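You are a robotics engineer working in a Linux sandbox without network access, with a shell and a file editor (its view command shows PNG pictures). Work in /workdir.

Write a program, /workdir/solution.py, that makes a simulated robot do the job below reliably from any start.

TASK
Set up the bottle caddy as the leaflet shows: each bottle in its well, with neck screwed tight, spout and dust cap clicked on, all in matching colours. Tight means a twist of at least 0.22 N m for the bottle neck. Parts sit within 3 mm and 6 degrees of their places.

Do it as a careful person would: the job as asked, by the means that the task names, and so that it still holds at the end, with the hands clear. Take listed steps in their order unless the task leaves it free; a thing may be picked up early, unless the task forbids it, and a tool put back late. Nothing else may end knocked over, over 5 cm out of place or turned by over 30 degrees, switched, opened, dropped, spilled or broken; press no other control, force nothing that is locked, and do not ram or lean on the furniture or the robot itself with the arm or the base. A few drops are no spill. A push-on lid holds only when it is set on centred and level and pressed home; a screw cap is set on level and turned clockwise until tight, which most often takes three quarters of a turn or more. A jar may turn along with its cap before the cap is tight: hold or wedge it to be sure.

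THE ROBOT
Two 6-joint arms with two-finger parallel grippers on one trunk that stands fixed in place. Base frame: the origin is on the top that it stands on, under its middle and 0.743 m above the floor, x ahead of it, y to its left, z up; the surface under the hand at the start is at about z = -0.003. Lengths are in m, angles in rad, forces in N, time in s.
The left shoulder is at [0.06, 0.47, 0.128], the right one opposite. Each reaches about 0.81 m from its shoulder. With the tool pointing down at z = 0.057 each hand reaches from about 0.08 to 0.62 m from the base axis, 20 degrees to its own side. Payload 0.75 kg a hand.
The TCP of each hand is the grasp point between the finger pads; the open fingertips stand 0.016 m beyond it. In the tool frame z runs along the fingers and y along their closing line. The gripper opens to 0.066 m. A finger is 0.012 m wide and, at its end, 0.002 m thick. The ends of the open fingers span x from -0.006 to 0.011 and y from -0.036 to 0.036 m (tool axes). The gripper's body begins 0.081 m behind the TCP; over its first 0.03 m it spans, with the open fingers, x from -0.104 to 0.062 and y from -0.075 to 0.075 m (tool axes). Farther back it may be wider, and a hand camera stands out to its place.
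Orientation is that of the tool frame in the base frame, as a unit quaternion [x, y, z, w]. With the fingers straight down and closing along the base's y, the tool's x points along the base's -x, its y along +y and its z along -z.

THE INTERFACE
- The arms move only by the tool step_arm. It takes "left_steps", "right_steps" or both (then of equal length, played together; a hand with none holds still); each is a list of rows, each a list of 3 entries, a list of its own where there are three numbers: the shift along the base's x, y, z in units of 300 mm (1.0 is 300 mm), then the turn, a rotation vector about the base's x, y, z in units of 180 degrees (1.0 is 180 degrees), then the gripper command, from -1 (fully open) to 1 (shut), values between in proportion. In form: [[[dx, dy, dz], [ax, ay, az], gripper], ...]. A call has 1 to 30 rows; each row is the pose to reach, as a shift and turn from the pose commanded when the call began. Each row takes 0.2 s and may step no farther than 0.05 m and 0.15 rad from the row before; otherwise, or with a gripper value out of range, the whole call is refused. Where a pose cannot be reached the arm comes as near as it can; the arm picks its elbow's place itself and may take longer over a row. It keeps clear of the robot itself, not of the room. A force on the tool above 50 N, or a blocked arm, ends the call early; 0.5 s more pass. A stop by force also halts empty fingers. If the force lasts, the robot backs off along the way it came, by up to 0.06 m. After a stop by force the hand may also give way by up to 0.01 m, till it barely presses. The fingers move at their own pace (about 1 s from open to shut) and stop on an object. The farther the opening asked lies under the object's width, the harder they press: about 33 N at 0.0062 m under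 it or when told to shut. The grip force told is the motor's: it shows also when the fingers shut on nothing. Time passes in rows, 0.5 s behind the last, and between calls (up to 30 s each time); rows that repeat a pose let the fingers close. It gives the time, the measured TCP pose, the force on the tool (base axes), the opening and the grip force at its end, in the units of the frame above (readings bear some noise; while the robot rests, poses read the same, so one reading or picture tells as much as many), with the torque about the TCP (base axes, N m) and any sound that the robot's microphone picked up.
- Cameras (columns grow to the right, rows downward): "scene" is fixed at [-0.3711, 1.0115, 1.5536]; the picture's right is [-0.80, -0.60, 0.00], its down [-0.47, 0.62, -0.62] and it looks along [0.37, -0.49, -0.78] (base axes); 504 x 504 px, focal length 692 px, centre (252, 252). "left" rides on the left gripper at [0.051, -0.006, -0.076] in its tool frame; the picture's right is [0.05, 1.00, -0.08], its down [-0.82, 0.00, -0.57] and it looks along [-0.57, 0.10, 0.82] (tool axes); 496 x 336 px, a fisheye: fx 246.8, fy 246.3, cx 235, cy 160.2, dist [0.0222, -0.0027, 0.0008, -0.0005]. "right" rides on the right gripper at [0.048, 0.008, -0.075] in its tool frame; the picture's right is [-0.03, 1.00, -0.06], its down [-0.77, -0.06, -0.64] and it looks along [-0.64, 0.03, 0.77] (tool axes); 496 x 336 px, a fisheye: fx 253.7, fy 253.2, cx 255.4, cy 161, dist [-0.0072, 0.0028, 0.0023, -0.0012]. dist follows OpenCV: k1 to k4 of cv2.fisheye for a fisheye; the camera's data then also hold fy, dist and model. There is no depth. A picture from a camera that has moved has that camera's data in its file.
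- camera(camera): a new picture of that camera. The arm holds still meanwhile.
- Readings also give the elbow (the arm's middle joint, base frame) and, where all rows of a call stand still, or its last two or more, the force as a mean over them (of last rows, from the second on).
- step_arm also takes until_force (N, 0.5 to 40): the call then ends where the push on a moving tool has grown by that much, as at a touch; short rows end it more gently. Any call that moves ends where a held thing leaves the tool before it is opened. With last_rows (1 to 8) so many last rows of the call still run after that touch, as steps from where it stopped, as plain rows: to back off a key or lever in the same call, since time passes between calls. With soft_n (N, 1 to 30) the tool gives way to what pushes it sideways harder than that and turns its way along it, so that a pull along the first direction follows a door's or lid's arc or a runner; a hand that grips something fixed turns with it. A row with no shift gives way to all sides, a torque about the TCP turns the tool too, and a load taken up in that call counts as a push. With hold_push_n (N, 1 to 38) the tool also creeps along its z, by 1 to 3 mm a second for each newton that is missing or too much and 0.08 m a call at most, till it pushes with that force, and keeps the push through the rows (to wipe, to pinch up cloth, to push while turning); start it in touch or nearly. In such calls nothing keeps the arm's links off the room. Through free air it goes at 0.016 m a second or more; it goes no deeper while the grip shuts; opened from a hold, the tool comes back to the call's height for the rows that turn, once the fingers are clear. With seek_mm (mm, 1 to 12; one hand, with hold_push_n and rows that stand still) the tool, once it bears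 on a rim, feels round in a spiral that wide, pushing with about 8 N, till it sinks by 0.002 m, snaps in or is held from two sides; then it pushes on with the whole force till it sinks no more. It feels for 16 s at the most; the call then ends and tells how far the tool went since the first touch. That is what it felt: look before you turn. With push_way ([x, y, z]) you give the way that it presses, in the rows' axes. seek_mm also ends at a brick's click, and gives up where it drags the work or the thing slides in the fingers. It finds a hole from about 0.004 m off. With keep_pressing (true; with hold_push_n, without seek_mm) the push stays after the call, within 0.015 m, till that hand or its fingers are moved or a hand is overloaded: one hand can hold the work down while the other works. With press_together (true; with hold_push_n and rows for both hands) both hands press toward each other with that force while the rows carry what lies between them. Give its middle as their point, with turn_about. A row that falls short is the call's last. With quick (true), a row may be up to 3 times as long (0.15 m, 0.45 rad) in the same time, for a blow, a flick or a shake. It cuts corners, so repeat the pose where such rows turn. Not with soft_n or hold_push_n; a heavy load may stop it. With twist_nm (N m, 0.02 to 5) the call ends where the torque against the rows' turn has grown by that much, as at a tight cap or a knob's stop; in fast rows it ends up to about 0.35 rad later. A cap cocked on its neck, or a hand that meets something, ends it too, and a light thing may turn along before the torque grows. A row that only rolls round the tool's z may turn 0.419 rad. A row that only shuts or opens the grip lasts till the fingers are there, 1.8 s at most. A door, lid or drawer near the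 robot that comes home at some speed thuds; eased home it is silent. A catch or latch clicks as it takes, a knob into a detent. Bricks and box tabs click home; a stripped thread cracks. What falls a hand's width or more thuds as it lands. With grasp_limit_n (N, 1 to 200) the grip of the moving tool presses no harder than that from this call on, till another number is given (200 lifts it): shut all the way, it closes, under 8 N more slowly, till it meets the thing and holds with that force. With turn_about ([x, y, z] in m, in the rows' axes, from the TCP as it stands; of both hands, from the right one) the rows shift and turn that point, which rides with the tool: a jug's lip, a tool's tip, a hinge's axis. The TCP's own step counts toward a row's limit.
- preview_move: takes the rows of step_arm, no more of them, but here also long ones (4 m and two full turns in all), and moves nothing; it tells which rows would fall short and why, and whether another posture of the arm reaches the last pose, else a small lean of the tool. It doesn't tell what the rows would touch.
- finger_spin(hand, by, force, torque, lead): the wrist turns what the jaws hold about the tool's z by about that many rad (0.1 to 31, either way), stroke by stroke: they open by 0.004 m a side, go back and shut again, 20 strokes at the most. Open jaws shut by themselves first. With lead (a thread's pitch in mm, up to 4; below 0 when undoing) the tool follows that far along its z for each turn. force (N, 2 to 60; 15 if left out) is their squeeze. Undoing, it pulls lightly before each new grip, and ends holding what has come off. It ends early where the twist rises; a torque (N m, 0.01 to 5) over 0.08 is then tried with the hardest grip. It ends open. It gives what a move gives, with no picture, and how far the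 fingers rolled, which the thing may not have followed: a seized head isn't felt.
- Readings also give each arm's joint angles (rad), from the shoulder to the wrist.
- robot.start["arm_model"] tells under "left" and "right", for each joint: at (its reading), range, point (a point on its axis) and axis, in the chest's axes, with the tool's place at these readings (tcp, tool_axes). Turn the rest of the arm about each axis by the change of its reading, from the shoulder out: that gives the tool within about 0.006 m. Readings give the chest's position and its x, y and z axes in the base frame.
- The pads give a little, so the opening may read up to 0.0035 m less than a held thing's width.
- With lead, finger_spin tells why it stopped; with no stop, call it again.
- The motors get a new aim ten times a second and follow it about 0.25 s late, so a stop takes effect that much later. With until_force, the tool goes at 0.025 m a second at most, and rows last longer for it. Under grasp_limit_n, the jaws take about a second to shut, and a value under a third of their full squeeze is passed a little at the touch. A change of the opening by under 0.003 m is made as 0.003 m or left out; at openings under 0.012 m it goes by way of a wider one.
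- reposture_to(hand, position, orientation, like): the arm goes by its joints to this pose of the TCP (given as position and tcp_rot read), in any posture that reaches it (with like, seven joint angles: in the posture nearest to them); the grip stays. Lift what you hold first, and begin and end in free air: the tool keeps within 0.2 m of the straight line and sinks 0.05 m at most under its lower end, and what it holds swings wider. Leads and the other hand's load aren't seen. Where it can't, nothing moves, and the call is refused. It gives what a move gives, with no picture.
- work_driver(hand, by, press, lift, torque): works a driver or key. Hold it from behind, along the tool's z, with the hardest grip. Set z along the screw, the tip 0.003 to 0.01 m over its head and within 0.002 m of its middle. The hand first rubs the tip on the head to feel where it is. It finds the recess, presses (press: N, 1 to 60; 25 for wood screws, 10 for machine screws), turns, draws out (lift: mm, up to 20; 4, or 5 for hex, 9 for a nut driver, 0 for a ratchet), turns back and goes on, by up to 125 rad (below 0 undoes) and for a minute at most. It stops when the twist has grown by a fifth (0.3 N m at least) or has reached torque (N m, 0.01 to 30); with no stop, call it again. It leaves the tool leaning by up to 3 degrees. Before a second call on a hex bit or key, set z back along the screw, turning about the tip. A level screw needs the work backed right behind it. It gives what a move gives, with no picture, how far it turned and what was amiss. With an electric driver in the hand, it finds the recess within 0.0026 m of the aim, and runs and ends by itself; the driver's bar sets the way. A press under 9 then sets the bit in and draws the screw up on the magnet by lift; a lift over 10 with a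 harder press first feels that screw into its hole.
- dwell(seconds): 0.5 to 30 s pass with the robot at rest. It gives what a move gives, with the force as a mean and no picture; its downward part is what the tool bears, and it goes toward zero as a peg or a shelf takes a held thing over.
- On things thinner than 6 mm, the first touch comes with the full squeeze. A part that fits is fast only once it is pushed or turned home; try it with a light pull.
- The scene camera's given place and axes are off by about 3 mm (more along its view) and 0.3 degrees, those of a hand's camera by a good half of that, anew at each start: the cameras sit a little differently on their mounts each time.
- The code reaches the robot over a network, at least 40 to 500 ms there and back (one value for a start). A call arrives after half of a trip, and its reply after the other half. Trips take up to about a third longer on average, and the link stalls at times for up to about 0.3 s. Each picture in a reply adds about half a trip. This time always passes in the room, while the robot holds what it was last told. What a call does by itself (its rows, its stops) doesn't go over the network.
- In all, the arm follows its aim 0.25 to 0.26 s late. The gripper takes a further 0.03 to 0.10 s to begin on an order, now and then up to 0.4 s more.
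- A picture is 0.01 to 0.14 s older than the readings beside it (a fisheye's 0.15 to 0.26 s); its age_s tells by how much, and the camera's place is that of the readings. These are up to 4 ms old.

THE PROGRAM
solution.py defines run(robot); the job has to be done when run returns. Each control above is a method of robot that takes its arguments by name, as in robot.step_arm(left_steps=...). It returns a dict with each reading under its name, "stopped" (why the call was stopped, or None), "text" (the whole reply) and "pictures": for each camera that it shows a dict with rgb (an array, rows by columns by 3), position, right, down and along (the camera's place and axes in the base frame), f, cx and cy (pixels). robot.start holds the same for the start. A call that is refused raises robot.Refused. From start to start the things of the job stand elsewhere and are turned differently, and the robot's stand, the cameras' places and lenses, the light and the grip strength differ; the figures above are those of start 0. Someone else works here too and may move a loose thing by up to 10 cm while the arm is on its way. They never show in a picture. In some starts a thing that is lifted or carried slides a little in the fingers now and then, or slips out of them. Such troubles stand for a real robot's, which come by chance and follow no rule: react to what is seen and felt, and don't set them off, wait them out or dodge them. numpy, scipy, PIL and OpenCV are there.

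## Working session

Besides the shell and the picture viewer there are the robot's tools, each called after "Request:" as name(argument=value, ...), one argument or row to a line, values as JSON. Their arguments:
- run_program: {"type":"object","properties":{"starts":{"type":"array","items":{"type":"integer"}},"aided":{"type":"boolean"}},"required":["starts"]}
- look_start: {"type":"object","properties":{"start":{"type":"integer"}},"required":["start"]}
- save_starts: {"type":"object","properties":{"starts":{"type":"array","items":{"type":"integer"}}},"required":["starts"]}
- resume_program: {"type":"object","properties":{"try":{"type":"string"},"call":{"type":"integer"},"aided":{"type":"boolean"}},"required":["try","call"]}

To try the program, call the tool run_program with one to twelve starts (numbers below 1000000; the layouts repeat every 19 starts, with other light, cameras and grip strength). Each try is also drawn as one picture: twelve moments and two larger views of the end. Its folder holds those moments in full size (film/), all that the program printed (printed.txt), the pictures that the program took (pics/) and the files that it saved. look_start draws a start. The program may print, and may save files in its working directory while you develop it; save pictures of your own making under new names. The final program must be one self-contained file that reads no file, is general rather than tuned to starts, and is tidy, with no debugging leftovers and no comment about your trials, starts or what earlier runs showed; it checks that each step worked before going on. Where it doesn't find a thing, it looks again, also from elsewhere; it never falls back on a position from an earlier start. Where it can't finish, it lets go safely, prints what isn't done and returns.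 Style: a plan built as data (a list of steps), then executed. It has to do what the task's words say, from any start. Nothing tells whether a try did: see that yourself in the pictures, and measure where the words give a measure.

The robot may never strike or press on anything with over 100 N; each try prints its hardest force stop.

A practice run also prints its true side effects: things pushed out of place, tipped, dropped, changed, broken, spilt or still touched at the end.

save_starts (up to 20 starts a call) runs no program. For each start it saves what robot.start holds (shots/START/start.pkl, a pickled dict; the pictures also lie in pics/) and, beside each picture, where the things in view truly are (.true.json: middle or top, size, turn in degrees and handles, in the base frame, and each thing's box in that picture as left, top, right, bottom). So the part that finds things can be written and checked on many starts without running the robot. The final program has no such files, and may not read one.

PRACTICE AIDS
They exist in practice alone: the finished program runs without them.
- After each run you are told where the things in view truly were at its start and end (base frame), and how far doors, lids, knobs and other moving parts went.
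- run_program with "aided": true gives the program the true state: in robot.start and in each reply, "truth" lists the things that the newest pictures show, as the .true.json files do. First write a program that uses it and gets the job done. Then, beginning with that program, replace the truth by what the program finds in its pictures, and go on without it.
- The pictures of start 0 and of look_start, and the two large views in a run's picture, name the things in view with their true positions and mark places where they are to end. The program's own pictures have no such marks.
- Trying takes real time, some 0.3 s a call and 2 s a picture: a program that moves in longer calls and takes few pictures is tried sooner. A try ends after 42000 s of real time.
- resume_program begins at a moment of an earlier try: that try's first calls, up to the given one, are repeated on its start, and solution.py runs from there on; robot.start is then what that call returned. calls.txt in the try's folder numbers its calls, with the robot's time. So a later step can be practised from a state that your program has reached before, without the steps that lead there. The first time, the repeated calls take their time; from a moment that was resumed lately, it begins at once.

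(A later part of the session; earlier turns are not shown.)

```bash
cd /workdir && cat src/70_handling.py
```

```text
# ---------------------------------------------------------------- taking and leaving parts

def same_turn(thing, found):
    """The pose found, but a round thing keeps its turn about its axis."""
    return found.pose if thing.kind in ("bottle", "caddy") else frame(found.axis, thing.pose[:3, 1], found.pose[:3, 3])


class Handling(Hands):
    """Takes, carries and sets down parts."""

    def refit(self, thing, views, others, spread, reaches=(4, 2, 1), axes=np.eye(3)):
        """The thing's pose as these views show it."""
        found, score = fit(thing, views, others, spread, reaches, axes)
        note("    refit", thing, len(views), round(score, 2), ((found.centre - thing.centre) @ axes / MM).round(1), (gap(found.pose, thing.pose)[1] @ axes / DEG).round(1), snap(found, views[-1], others))
        if score < FOUND / 2:
            raise Setback(f"the {thing} is not where it should be")
        return same_turn(thing, found)

    def close_in(self, part, choice):
        """Brings the open fingers round the part, correcting the way by pictures."""
        arm, views = choice.arm, []
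        arm.opening = FULL_OPENING
        self.come_over(arm, part.pose @ choice.tool @ shift(-Z * 0.06))
        arm.opening = choice.opening
        self.reach(arm, part.pose @ choice.tool @ shift(-Z * 0.06))
        others, spread = self.room.others(part), STANDING if abs(part.axis[2]) > 0.998 else LYING
        for back, reaches in ((0.025, (9, 5, 2, 1)), (0.0, (4, 2, 1))):
            views.append(self.look(arm))
            part.pose = self.refit(part, views, others, spread, reaches)
            note("      open end", part.kind == "cap" and open_end(part, views, others))
            if part.kind == "cap" and part not in self.room.fitted and open_end(part, views, others) < -1:
                part.pose = flipped(part).pose
                raise Setback(f"the {part} lies the other way round")
            arm.settle(part.pose @ choice.tool @ shift(-Z * back))
        part.pose = self.refit(part, [views[-1], self.look(arm)], others, spread)
        if length(gap(part.pose @ choice.tool, arm.pose)[0]) > 2 * MM:
            arm.settle(part.pose @ choice.tool)
        if length(gap(part.pose @ choice.tool, arm.pose)[0] * [1, 1, 0.6]) > 4 * MM:
            raise Setback(f"the fingers did not get round the {part}")

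    def take(self, part, choice):
        arm, part.pose = choice.arm, choice.place
        tips = carry(part.pose @ choice.tool, hand_bulk(choice.opening)[:, :3])
        lift = max(0, 3.8 * MM - (tips[:, 2] - self.room.level(tips)).min())
        choice = choice._replace(tool=shift(lift * part.pose[2, :3]) @ choice.tool)
        self.close_in(part, choice)
        arm.grip(0.0, grasp_limit_n=CARRYING[part.kind].squeeze)
        arm.load, arm.hold = part, inverse(choice.tool)
        note("    took", part, arm.width / MM, CARRYING[part.kind].width * part.size, arm.read("grasp_force"), lift / MM, arm.read("force"))
        arm.line(shift(Z * 0.05) @ arm.tool(arm.meant))
        self.check_hold(arm)

    def check_hold(self, arm):
        """Measures how the part sits in the hand. Returns the view."""
        part, view = arm.load, self.look(arm)
        if not holds_on(arm):
            raise Setback(f"the {part} is not in the hand")
        axes, pivot = view.tool[:3, :3], view.tool @ shift(Z * 8 * MM)
        found, score = fit(part, [view], [], IN_HAND, (4, 2, 1, 0.6), axes)
        for angle in np.array([0, -25, 25]) * DEG if score < 0.4 else ():
            slid, better = fit(part.at(pivot @ turn(Y, angle) @ inverse(pivot) @ part.pose), [view], [], SLID, (9, 5, 2, 1, 0.6), axes)
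            if better > score + 0.1:
                found, score = slid, better
        note("    hold", part, round(score, 2), ((found.centre - part.centre) @ axes / MM).round(1), (gap(found.pose, part.pose)[1] @ axes / DEG).round(1), snap(found, view, []))
        if score > FOUND / 2:
            part.pose = same_turn(part, found)
        view.hold = arm.hold = inverse(view.tool) @ part.pose
        return view

    def let_go(self, arm, opening):
        """Opens the fingers and draws them back."""
        if arm.load:
            arm.load.pose = arm.pose @ arm.hold
        arm.load = None
        arm.grip(opening)
        arm.line(arm.tool(arm.meant) @ shift(-Z * 0.04))

    def put_down(self, choice):
        arm, part = choice.arm, choice.arm.load
        place = choice.place @ choice.tool @ arm.hold
        self.come_over(arm, shift(Z * 0.03) @ place @ inverse(arm.hold))
        self.reach(arm, shift(Z * 0.03) @ place @ inverse(arm.hold))
        self.check_hold(arm)
        arm.line(shift(Z * 0.007) @ place @ inverse(arm.hold))
        arm.lower(shift(-Z * 0.003) @ place @ inverse(arm.hold))
        self.let_go(arm, choice.opening)
        part.pose = self.refit(part, [self.look(arm)], self.room.others(part), LYING, (6, 3, 1))

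    def fetch(self, part):
        """Gets the part into a hand that can take it to its seat. Returns how."""
        for _ in range(4):
            transfer = Transfer(self.room, self.arms, part)
            if self.busy.load is not part:
                self.take(part, transfer.taking())
            choice = transfer.leaving(self.busy)
            if np.allclose(choice.place, self.room.seat(part)):
                return choice
            self.put_down(choice)
        raise Setback(f"no hand got the {part} in a fitting grip")

    def line_up(self, arm, seat, aside):
        """Brings the held part to just above what takes it. Returns the seat as this hand sees it."""
        part = arm.load
        base, others = self.room.base(part)
        offset, depth = inverse(base.pose) @ seat, SEATS[part.kind].depth * MM * part.size
        for height, reaches in ((0.016, (9, 5, 2, 1)), (0.008, (4, 2, 1)), (0.004, (3, 1.5, 1))):
            base.pose = self.refit(base, [self.check_hold(arm)], others, [4, 4, 2, 0.1, 0.1, 2, 0], reaches)
            arm.settle(shift(aside + Z * (depth + height)) @ base.pose @ offset @ inverse(arm.hold), arm.hold[:3, 3])
        return base.pose @ offset
```

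```bash
cd /workdir && cat src/80_job.py src/90_plan.py
```

```text
# ---------------------------------------------------------------- the job

TIGHT = 0.38  # N m: the 0.22 that the neck needs, the wrist's own friction and a margin
PITCH = 4.0 * MM
LOOSE = {"bottle": 0, "neck": 6 * MM, "spout": 1.4 * MM, "cap": 1.4 * MM, "jigger": 0}  # how high a part rests till fastened


class Job(Handling):
    """The actions of the plan. Each raises Setback unless it has found that it worked."""

    def clear(self, part):
        """Moves the part to open ground if the bottles would later be in the way of taking it."""
        now, later = Transfer(self.room, self.arms, part), Transfer(self.room, self.arms, part)
        later.things = later.things + [self.room.base(Thing(part.kind, colour, part.pose, part.size))[0] for colour in COLOURS]
        if clearance(part.centre[None], np.zeros(1), later.things[-4:], 0.2) > 0.11:
            return
        waiting = min(choice.cost for choice in later.takings(later.fitting) + later.takings(later.relaying))
        choice = min(now.takings(later.relaying), key=lambda choice: choice.cost)
        note("    clear", part, waiting, choice.cost)
        if choice.cost < min(waiting - 2, TOO_AWKWARD):
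            self.take(part, choice)
            self.put_down(later.setting_down(choice.arm))

    def insert(self, part):
        """Sets the part into its well, its ring or the part below it."""
        if part in self.room.fitted:
            return
        choice = self.fetch(part)
        arm, depth, loose = choice.arm, SEATS[part.kind].depth * MM * part.size, LOOSE[part.kind] * part.size
        place = choice.place @ choice.tool @ arm.hold
        self.come_over(arm, shift(Z * (depth + 0.03)) @ place @ inverse(arm.hold))
        self.reach(arm, shift(Z * (depth + 0.03)) @ place @ inverse(arm.hold))
        for aside in [np.zeros(3), *(COMPASS[::8] * 1.6 * MM)]:
            seat = self.line_up(arm, place, aside)
            above = arm.lower(shift(aside + Z * (loose - 3 * MM)) @ seat @ inverse(arm.hold)) - 3 * MM
            note("    in", above / MM, truly(self, part))
            if above < min(0.62 * (depth - loose), 9 * MM):
                break
            arm.line(shift(Z * (depth + 0.025)) @ seat @ inverse(arm.hold))
        else:
            raise Setback(f"the {part} does not go in")
        self.let_go(arm, choice.opening)
        part.pose = shift(Z * loose) @ seat
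        self.check_seat(part, [self.look(arm)], loose)

    def check_seat(self, part, views, loose):
        """Makes sure that the part sits centred and level on what takes it, no higher than it may."""
        self.room.fitted = [other for other in self.room.fitted if other is not part]
        base, others = self.room.base(part)
        seat = self.refit(base, views, others, [4, 4, 2, 0.1, 0.1, 2, 0], (6, 3, 1)) @ inverse(base.pose) @ self.room.seat(part)
        part.pose = self.refit(part, views, self.room.others(part), [3, 3, 5, 2, 2, 3, 0], (6, 3, 1))
        miss = part.centre - part.at(seat).centre
        note("    seated", (miss / MM).round(1), np.arccos(part.axis[2].clip(-1, 1)) / DEG, truly(self, part))
        if length(miss[:2]) > 4.5 * MM or abs(miss[2] - loose / 2) > loose / 2 + 4.5 * MM or part.axis[2] < np.cos(9 * DEG):
            raise Setback(f"the {part} does not sit right")
        part.pose = pose(self.room.seat(part)[:3, :3], part.centre - Z * part.height / 2)
        self.room.fitted.append(part)

    def tighten(self, part):
        """Turns the neck clockwise, stroke by stroke, till it resists with the torque asked for."""
        choice, arc = Approach(self.room, self.arms, part, FASTENING["neck"]).turning()
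        arm, rise = choice.arm, PITCH * part.size / (2 * np.pi)

        def swing(angle, rise, **options):
            tool, angles = arm.tool(arm.meant), np.linspace(0, angle, 2 + int(abs(angle) / 0.1))[1:]
            screw = shift(np.outer(angles * rise, Z)) @ turn(Z, angles)
            arm.glide(arm.joints_for(tool @ inverse(choice.tool) @ screw @ choice.tool), free=False, **options)

        def turned():
            return (0.3 - gap(arm.pose, part.pose @ choice.tool)[1][2]) % (2 * np.pi) - 0.3

        self.close_in(part, choice)
        for _ in range(2 + int(15 / arc)):
            arm.grip(0.0, grasp_limit_n=200)
            with suppress(Setback):
                swing(-arc, rise, twist_nm=0.2)
            note("      stroke", turned(), arc, arm.twist, arm.width / MM, ((arm.pose @ inverse(choice.tool) - part.pose)[:3, 3] / MM).round(1))
            while arm.twist < TIGHT and turned() < arc - 0.1 and arm.width > 42 * MM * part.size:
                swing(-0.04 if arm.twist > 0.2 else -0.08, rise)
                note("      inch", turned(), arm.twist, arm.width / MM)
            tight = arm.twist >= TIGHT and arm.width > 42 * MM * part.size
            part.pose = shift(-Z * turned() * rise) @ part.pose
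            arm.start_anew()
            if tight:
                self.let_go(arm, FULL_OPENING)
                return self.check_seat(part, [self.look(arm)], 0)
            arm.grip(FULL_OPENING)
            swing(turned(), 0)
            part.pose = self.refit(part, [self.look(arm)], self.room.others(part), STANDING)
            arm.settle(part.pose @ choice.tool)
        raise Setback(f"the {part} does not get tight")

    def click(self, part):
        """Presses the part down till it is heard to snap home."""
        choice = Approach(self.room, self.arms, part, FASTENING[part.kind]).pressing()
        self.close_in(part, choice)
        choice.arm.grip(0.0, grasp_limit_n=FASTENING[part.kind].squeeze)
        snapped = choice.arm.push_till_snap()
        self.let_go(choice.arm, choice.opening)
        note("    clicked", snapped, truly(self, part))
        if not snapped:
            raise Setback(f"the {part} did not click")
        part.pose = shift(-Z * LOOSE[part.kind]) @ part.pose

    def free_hands(self):
        """Sets down what a hand holds, and opens it."""
        for arm in self.arms:
            for _ in range(3):
                if holds_on(arm):
                    with suppress(Setback):
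                        self.put_down(Transfer(self.room, self.arms, arm.load).setting_down(arm))
            if not holds_on(arm) and arm.opening == 0:
                with suppress(Setback):
                    self.let_go(arm, min(FULL_OPENING, arm.width + 0.014))

    def recover(self, part):
        """After a setback: frees the hands, and sees where the part is and whether it is on its seat."""
        self.busy.shunned = self.busy.shunned[-3:] + [self.busy.pose]
        self.free_hands()
        self.room.fitted = [other for other in self.room.fitted if other is not part]
        views = self.locate(part)
        if part not in self.room.lost and length(gap(part.pose, self.room.seat(part))[0]) < 0.025:
            self.check_seat(part, views, LOOSE[part.kind] * part.size)

    def withdraw(self):
        self.free_hands()
        self.travel(self.busy, stance(self.busy, *HOME))
# ---------------------------------------------------------------- the plan

Step = namedtuple("Step", "stage action kind colour")
LEAFLET = {"bottle": ["insert"], "neck": ["insert", "tighten"], "spout": ["insert", "click"],
           "cap": ["insert", "click"], "jigger": ["insert"]}
PLAN = [Step(0, "clear", kind, colour) for kind, colour in PARTS if kind != "bottle"] + [
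    Step(stage, action, kind, colour) for stage, (wanted, actions) in enumerate(LEAFLET.items(), 1)
    for kind, colour in PARTS if kind == wanted for action in actions]
ATTEMPTS = 6


def execute(job, plan):
    """Works through the plan and returns the steps not done. After a setback a part waits till its stage's end."""
    todo, undone, setbacks = list(plan), [], Counter()
    while todo:
        step = todo[0]
        part = job.room.parts[step.kind, step.colour]
        note("STEP", step.action, part, checkpoint(job) if step.stage else "")
        try:
            if part in job.room.lost:
                job.survey()
            if part in job.room.lost:
                raise Setback(f"the {part} is nowhere to be seen")
            getattr(job, step.action)(part)
            todo.remove(step)
        except Setback as setback:
            print(f"{step.action} {part}: {setback}")
            note("SETBACK", step.action, part, setback)
            setbacks[step.stage, part] += 1
            with suppress(Setback):
                job.recover(part)
            own = [s for s in plan if s._replace(action=step.action) == step]
            todo = [s for s in todo if s not in own]
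            if setbacks[step.stage, part] < (ATTEMPTS if step.stage else 2):
                todo = sorted(todo + own, key=lambda s: s.stage)
            elif step.stage:
                undone += own[own.index(step):] + [s for s in todo if s.colour == step.colour]
                todo = [s for s in todo if s not in undone]
    return undone


def run(robot):
    job, undone = Job(robot), [step for step in PLAN if step.stage]
    try:
        job.survey()
        undone = execute(job, PLAN)
        job.withdraw()
    except Setback as setback:
        print(setback)
    print("Not done: " + ", ".join(f"{s.action} {s.colour} {s.kind}" for s in undone) if undone else "The caddy is set up.")
```

```bash
cd /workdir && cat src/30_view.py src/45_sight.py src/55_parts.py
```

```text
# ---------------------------------------------------------------- pictures

def wedge(*levels):
    """The planes round some rectangles, each given as z, least and most x, least and most y in mm."""
    corners = [[x, y, z] for z, *sides in levels for x in sides[:2] for y in sides[2:]]
    return np.resize(np.unique(ConvexHull(np.multiply(corners, MM)).equations.round(6), axis=0), (12, 4))


FINGER = np.array([wedge((16, -2, 9, 0, 2), (-30, -20, 21, 3, 21), (-62, -32, 32, 5, 33)),
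                   wedge((-46, -24, 27, 20, 52), (-85, -24, 27, 5, 52)),
                   wedge((-77, -45, 20, -40, 80), (-105, -120, 20, -40, 80))])


def camera_pose(picture):
    axes = np.column_stack([picture["right"], picture["down"], picture["along"]])
    return pose(Rotation.from_matrix(axes).as_matrix(), picture["position"])


class View:
    """A hand camera's picture, with the arm's state when it was taken."""

    def __init__(self, arm, picture):
        self.arm, self.rgb, self.width = arm, picture["rgb"], arm.width
        self.focal = np.array([picture["f"], picture["fy"]])
        self.centre = np.array([picture["cx"], picture["cy"]]) - 0.5
        self.lens = np.append(np.array(picture["dist"])[::-1], 1)
        self.reading = arm.joints_for(shift(arm.footing) @ camera_pose(picture) @ inverse(arm.told_mount))
        self.patches, self.load, self.hold = {}, arm.load, arm.hold
        self.place()

    def place(self):
        self.tool = self.arm.tool(self.reading + self.arm.offset)
        self.pose = self.tool @ self.arm.mount

    @property
    def eye(self):
        return self.pose[:3, 3]

    def pixels(self, local):
        """Where points given in the camera's frame show."""
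        radius = length(local[..., :2]) + 1e-12
        angle = np.arctan2(radius, local[..., 2])
        bent = angle * np.polyval(self.lens, np.minimum(angle, 1.3) ** 2)
        return local[..., :2] * (bent / radius)[..., None] * self.focal + self.centre

    def project(self, points):
        return self.pixels((points - self.eye) @ self.pose[:3, :3])

    def bearings(self, pixels):
        """Unit rays through pixels, in the camera's frame."""
        flat = (pixels - self.centre) / self.focal
        angle = bent = length(flat) + 1e-12
        for _ in range(4):
            angle = bent / np.polyval(self.lens, np.minimum(angle, 1.3) ** 2)
        return np.concatenate([flat * (np.sin(angle) / bent)[..., None], np.cos(angle)[..., None]], -1)

    def rays(self, pixels):
        return self.bearings(pixels) @ self.pose[:3, :3].T

    def in_field(self, pixels, margin=2):
        inside = ((pixels > margin) & (pixels < np.array(self.rgb.shape[1::-1]) - 1 - margin)).all(-1)
        return inside & (length((pixels - self.centre) / self.focal) < 1.04)

    def to_fingers(self, rays, grown=0.5 * MM):
        """How far each ray runs till it meets the camera's own gripper."""
        eye, rays = self.arm.mount[:3, 3], rays @ self.tool[:3, :3]
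        return np.min([entry(FINGER, eye * mirror - Y * self.width / 2, rays * mirror, grown).min(0)
                       for mirror in ([1, 1, 1], [1, -1, 1])], 0)

    def sees(self, points, things=(), grown=1.5 * MM):
        """Which points are in the picture, with neither the fingers nor these things in front of them."""
        rays, distance = unit(points - self.eye), length(points - self.eye)
        seen = self.in_field(self.project(points))
        seen[seen] = self.to_fingers(rays[seen]) > distance[seen]
        for thing in things:
            thing = thing.at(self.tool @ self.hold) if thing is self.load else thing
            near = seen & (length(np.cross(rays, thing.centre - self.eye)) < thing.reach)
            if near.any():
                seen[near] = thing.entry(self.eye, rays[near], grown).min(0) > distance[near]
        return seen

    def clear_mask(self):
        rows, columns = np.indices(self.rgb.shape[:2])[:, 2::4, 2::4]
        pixels = np.column_stack([columns.ravel(), rows.ravel()])
        clear = self.in_field(pixels, 0) & np.isinf(self.to_fingers(self.rays(pixels), 2 * MM))
        return np.kron(clear.reshape(rows.shape), np.ones((4, 4), np.uint8))

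    def colours(self, pixels):
        """The white-balanced colours at any pixels, whole or not."""
        flat = np.resize(pixels.astype(np.float32), (pixels.size // 2048 + 1, 1024, 2))
        found = cv2.remap(self.rgb, flat, None, cv2.INTER_LINEAR, borderMode=cv2.BORDER_REPLICATE)
        return found.reshape(-1, 3)[:pixels.size // 2].reshape(pixels.shape[:-1] + (3,)) * self.arm.balance
# ---------------------------------------------------------------- fitting shapes to pictures

# Hue and its leeway in degrees, and the saturations between which a colour begins to count.
TINTS = {"green": (108, 30, 0.15, 0.5), "orange": (27, 11, 0.35, 0.85), "red": (-5, 14, 0.25, 0.65),
         "yellow": (47, 11, 0.35, 0.85), "copper": (14, 16, 0.35, 0.75), "walnut": (18, 14, 0.1, 0.35),
         "beech": (26, 9, 0.2, 0.6), "white": (0, 999, 0.4, 0.05)}
Edges = namedtuple("Edges", "view points pixels normals coloured")


def likeness(rgb, colour):
    """From 0 to 1, how much these white-balanced pixels look like the colour."""
    hue, leeway, pale, vivid = TINTS[colour]
    hsv = cv2.cvtColor(rgb.astype(np.float32).reshape(1, -1, 3), cv2.COLOR_RGB2HSV).reshape(rgb.shape)
    off = np.abs((hsv[..., 0] - hue + 180) % 360 - 180) / leeway
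    return np.exp(-off ** 3) * ((hsv[..., 1] - pale) / (vivid - pale)).clip(0, 1) * ((hsv[..., 2] - 15) / 30).clip(0, 1)


def outline(thing, view, others):
    """The edges of the thing that the view should show. Normals point away from the coloured side."""
    shape, eye = thing.shape, thing.local(view.eye)
    lines = shape.edges(eye)
    crease = np.arange(len(lines))[::-1] < shape.creases
    seen = entry(shape.planes, eye, unit(lines[:, :3] - eye), -0.4 * MM).min(0) > length(lines[:, :3] - eye)
    points, ways, crease = lines[seen, :3], lines[seen, 3:], crease[seen]
    aside = unit(np.cross(points - eye, ways)) * MM

    def beside(offset):
        """0 for nothing, 1 for a plain and 2 for a coloured piece, so many mm to the side of each point."""
        hit = entry(shape.planes, eye, unit(points + offset * aside - eye))
        return np.isfinite(hit.min(0)) * (1 + shape.coloured[hit.argmin(0)])

    behind, ahead = beside(-0.45), beside(0.45)
    aside[ahead > behind] *= -1
    coloured = (behind == 2) != (ahead == 2)
    keep = np.where(coloured, beside(-2.5 * length(eye) / view.focal[0] / MM) == 2, (behind != ahead) | crease)
    keep[keep] = view.sees(thing.world(points[keep]), others)
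    for other in (other for other in others if other.colour == thing.colour and other.shape.coloured.any()):
        coloured &= np.isinf(other.entry(view.eye, unit(thing.world(points) - view.eye), MM)[other.shape.coloured]).all(0)
    pixels, along, out = [view.project(thing.world((points + step)[keep])) for step in (0, ways * 1e-4, aside)]
    normals = unit(along - pixels)[:, ::-1] * [1, -1]
    normals *= np.sign(dot(normals, out - pixels))[:, None]
    return Edges(view, points[keep], pixels, normals, coloured[keep])


def feel(edges, colour, reach):
    """How many pixels along each normal the picture's edge lies, and from 0 to 1 how distinct it is."""
    steps = np.arange(-int(2 * reach) - 4, int(2 * reach) + 5) / 2
    line = edges.pixels[:, None] + steps[:, None] * edges.normals[:, None]
    along = edges.normals[:, None, ::-1] * [0.7, -0.7]
    strip = edges.view.colours(np.array([line - along, line + along])).mean(0)
    change = length(strip[:, 5:-1] + strip[:, 4:-2] - strip[:, 2:-4] - strip[:, 1:-5]) / (strip.mean((1, 2))[:, None] + 30)
    like = likeness(strip, colour)
    strength = np.where(edges.coloured[:, None], 2.6 * np.sqrt(change * (like[:, :-6] - like[:, 6:]).clip(0)), 1.6 * change)
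    peak = (change[:, 1:-1] >= change[:, :-2]) & (change[:, 1:-1] > change[:, 2:])
    strength = strength[:, 1:-1] * peak
    rows, best = np.arange(len(strip)), (strength * (1 - 0.6 * (steps[4:-4] / reach) ** 2)).argmax(1)
    before, at, after = [change[rows, best + k] for k in range(3)]
    fine = ((after - before) / (4 * at - 2 * before - 2 * after + 1e-9)).clip(-0.5, 0.5)
    return steps[4 + best] + fine / 2, strength[rows, best].clip(0, 1)


def fit(thing, views, others, spread, reaches=(8, 4, 2, 1), axes=np.eye(3)):
    """Moves the thing till its edges meet those in the pictures, looking so many mm far in each round.

    spread is how sure its pose is: mm along and degrees about the axes, then percent of its size.
    Returns the moved thing and the share of its outline that the pictures confirm.
    """
    pivot, x, score = pose(axes, thing.centre), np.zeros(7), 0.0
    spread, hung = np.multiply(spread, [MM] * 3 + [DEG] * 3 + [0.01]) + 1e-7, inverse(pivot) @ thing.pose

    def moved(x):
        return Thing(thing.kind, thing.colour, nudged(pivot, x[:6]) @ hung, thing.size * (1 + x[6]), thing.shape)

    def misses(x):
        guess = moved(x)
        return np.concatenate([(dot(e.view.project(guess.world(e.points)) - e.pixels, e.normals) - offset)
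                               for e, offset, _ in felt])[:, None]

    for reach in reaches:
        outlines = [e for e in (outline(moved(x), view, others) for view in views) if len(e.points) > 4]
        if not outlines:
            return thing, 0.0
        spans = [max(2.0, reach * MM * e.view.focal[0] / length(thing.centre - e.view.eye)) for e in outlines]
        felt = [(e, *feel(e, thing.colour, span)) for e, span in zip(outlines, spans)]
        strength = np.concatenate([s for _, _, s in felt])
        x = solve(misses, x, spread, np.mean(spans) * np.array([1.0, 0.45]), 0.6 * np.mean(spans) / (strength[:, None] + 1e-3))
    coloured = np.concatenate([e.coloured for e in outlines]) + 0.3
    return moved(x), (coloured * strength / (1 + (misses(x)[:, 0] / 1.1) ** 4)).sum() / (coloured.sum() + 8)
# ---------------------------------------------------------------- finding the parts

# How each kind of part can rest on a top: the angle of its axis from the vertical. The first is the usual one.
RESTS = {"bottle": (0, 90), "jigger": (0, 88, 180), "neck": (0, 112, 90, 180), "spout": (90, 107, 71, 0), "cap": (91.5, 0, 180)}
PARTS = [(kind, colour) for kind in RESTS for colour in (["copper"] if kind == "jigger" else COLOURS)]
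FOUND, SURE = 0.3, 0.58  # the least score of a thing that is there, and a score that no other thing reaches

# How sure a pose is, as fit takes it: of a thing just sighted, of a known one, and between the pads (in tool axes).
FLAT = [10, 10, 2, 0.5, 0.5, 30, 0]
STANDING, LYING = [5, 5, 3, 0.12, 0.12, 6, 0], [6, 6, 3, 2, 2, 15, 0]
IN_HAND, SLID = [1.5, 0.4, 1.5, 0.6, 4, 0.6, 0], [9, 0.4, 9, 0.6, 20, 0.6, 0]


def nearest(views, point, others, count):
    """The views that show the point from nearest by."""
    return sorted((v for v in views if v.sees(point[None], others)[0]), key=lambda v: length(v.eye - point))[:count]


def resting(part, tilt, yaw, spot):
    """The part as it rests on a top, with its middle above the spot."""
    part = part.at(turn(Z, yaw) @ turn(Y, tilt * DEG))
    low = np.append(part.centre[:2], part.bottom)
    return part.at(shift(spot - low) @ part.pose)


def flipped(part):
    return part.at(part.pose @ shift(Z * part.height) @ turn(Y, np.pi))


def patches(view, colour):
    """The ray to the middle and the solid angle of each patch of a colour in the picture."""
    if colour not in view.patches:
        like = likeness(cv2.GaussianBlur(view.rgb, (0, 0), 0.8) * view.arm.balance, colour) * view.clear_mask()
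        found = []
        for level in (0.42, 0.56, 0.7):
            mask = cv2.morphologyEx((like > level).astype(np.uint8), cv2.MORPH_OPEN, np.ones((3, 3)))
            _, _, stats, middles = cv2.connectedComponentsWithStats(cv2.morphologyEx(mask, cv2.MORPH_CLOSE, np.ones((7, 7))))
            found.append(np.column_stack([middles, stats[:, 4] / view.focal.prod()])[1:])
        view.patches[colour] = np.vstack(found)
    return view.rays(view.patches[colour][:, :2]), view.patches[colour][:, 2]


def sightings(part, views, others, count):
    """Level shifts that take the resting part to where most pictures show a patch of its colour and size."""
    sections = part.shape.pieces[part.shape.coloured].reshape(-1, 6)
    radii, heights = breadth(sections, COMPASS[::6]).max(1) * part.size, sections[:, 2]
    middle, area = part.world(Z * np.average(heights, weights=radii)), 2 * radii.mean() * np.ptp(heights) * part.size
    spots, sources = [], []
    for k, view in enumerate(views):
        rays, angles = patches(view, part.colour)
        distance = (middle[2] - view.eye[2]) / rays[:, 2].clip(None, -0.01)
        points, share = view.eye + rays * distance[:, None], angles * distance ** 2 / area
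        good = (distance < 0.6) & (share > 0.15) & (share < 2.6) & view.sees(points, others, 0)
        spots += list((points + unit(rays * [1, 1, 0]) * 0.02 * (part.kind == "bottle"))[good])
        sources += [k] * good.sum()
    spots, sources, found = np.reshape(spots, (-1, 3)), np.array(sources), []
    while len(spots) and len(found) < count:
        near = np.exp(-(length(spots[:, None] - spots) / (0.4 * part.reach + 3 * MM)) ** 2)
        near = near[sum(near[sources == k].max(0) for k in set(sources)).argmax()]
        found.append(np.average(spots, 0, near) - middle)
        spots, sources = spots[near < 0.05], sources[near < 0.05]
    return found


def colour_share(part, views, others):
    """How much of the part's coloured surface shows its colour."""
    shares = [0.0]
    for edges in (outline(part, view, others) for view in views):
        inside = (edges.pixels - 3 * edges.normals)[edges.coloured]
        shares += list(likeness(edges.view.colours(inside), part.colour) > 0.25) if len(inside) else []
    return np.mean(shares)


def open_end(cap, views, others):
    """Above 0 where the cap's foot is its open end: that end is the wider one, and it is not evenly shaded."""
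    scores = [fit(guess, views, others, LYING, (3, 2, 1))[1] for guess in (cap, flipped(cap))]
    disc, vote = np.kron([[1.5], [3.1], [4.6]], COMPASS[::2]) * MM, 2 * (scores[0] - scores[1])
    for view, (height, sign) in itertools.product(views, [(0, 1), (cap.shape.height, -1)]):
        end = cap.world(Z * height)
        if sign * unit(end - view.eye) @ cap.axis > 0.4 and length(end - view.eye) < 0.17 and view.sees(end[None], others)[0]:
            dark, light = np.percentile(view.colours(view.project(cap.world(Z * height + disc))).max(1), [12, 88])
            vote += sign * (0.72 - dark / (light + 1e-6)) / len(views)
    return vote


def find_part(part, views, others, level, tilts, count):
    """The best match for the part in the pictures, and its score. level(point) is the table's height."""
    best, reach = (0.0, None), part.reach / MM
    for tilt in tilts:
        base = resting(part, tilt, 0, Z * level(0.3 * X))
        lying = 0 < tilt < 180
        yaws = np.arange(0, 360, 60) if lying else [0, 30, 60] if part.kind == "bottle" else [0]
        for move in sightings(base, views, others, count):
            if best[0] > SURE:
                break
            middle = move + base.world(Z * part.shape.pieces[part.shape.coloured][..., 2].mean())
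            close = nearest(views, middle, others, 7)
            place = shift(move + Z * (level(middle) - level(0.3 * X)) - middle) @ base.pose
            spread = [15, 15, 8 if lying else 2, 3, 3, 40, 0] if lying else FLAT
            tries = [fit(part.at(shift(middle) @ turn(Z, yaw * DEG) @ place), close[:4], others, spread, (3 + reach / 6, 5, 3)) for yaw in yaws]
            guess, score = fit(max(tries, key=lambda t: t[1])[0], close, others, spread, (5, 3, 1))
            score *= colour_share(guess, close, others)
            note("      ", part, guess.centre, len(close), score)
            best = max(best, (score, guess), key=lambda b: b[0])
    if best[1] and part.kind == "cap" and open_end(best[1], nearest(views, best[1].centre, others, 7), others) < 0:
        return flipped(best[1]), best[0]
    return best[::-1]
```

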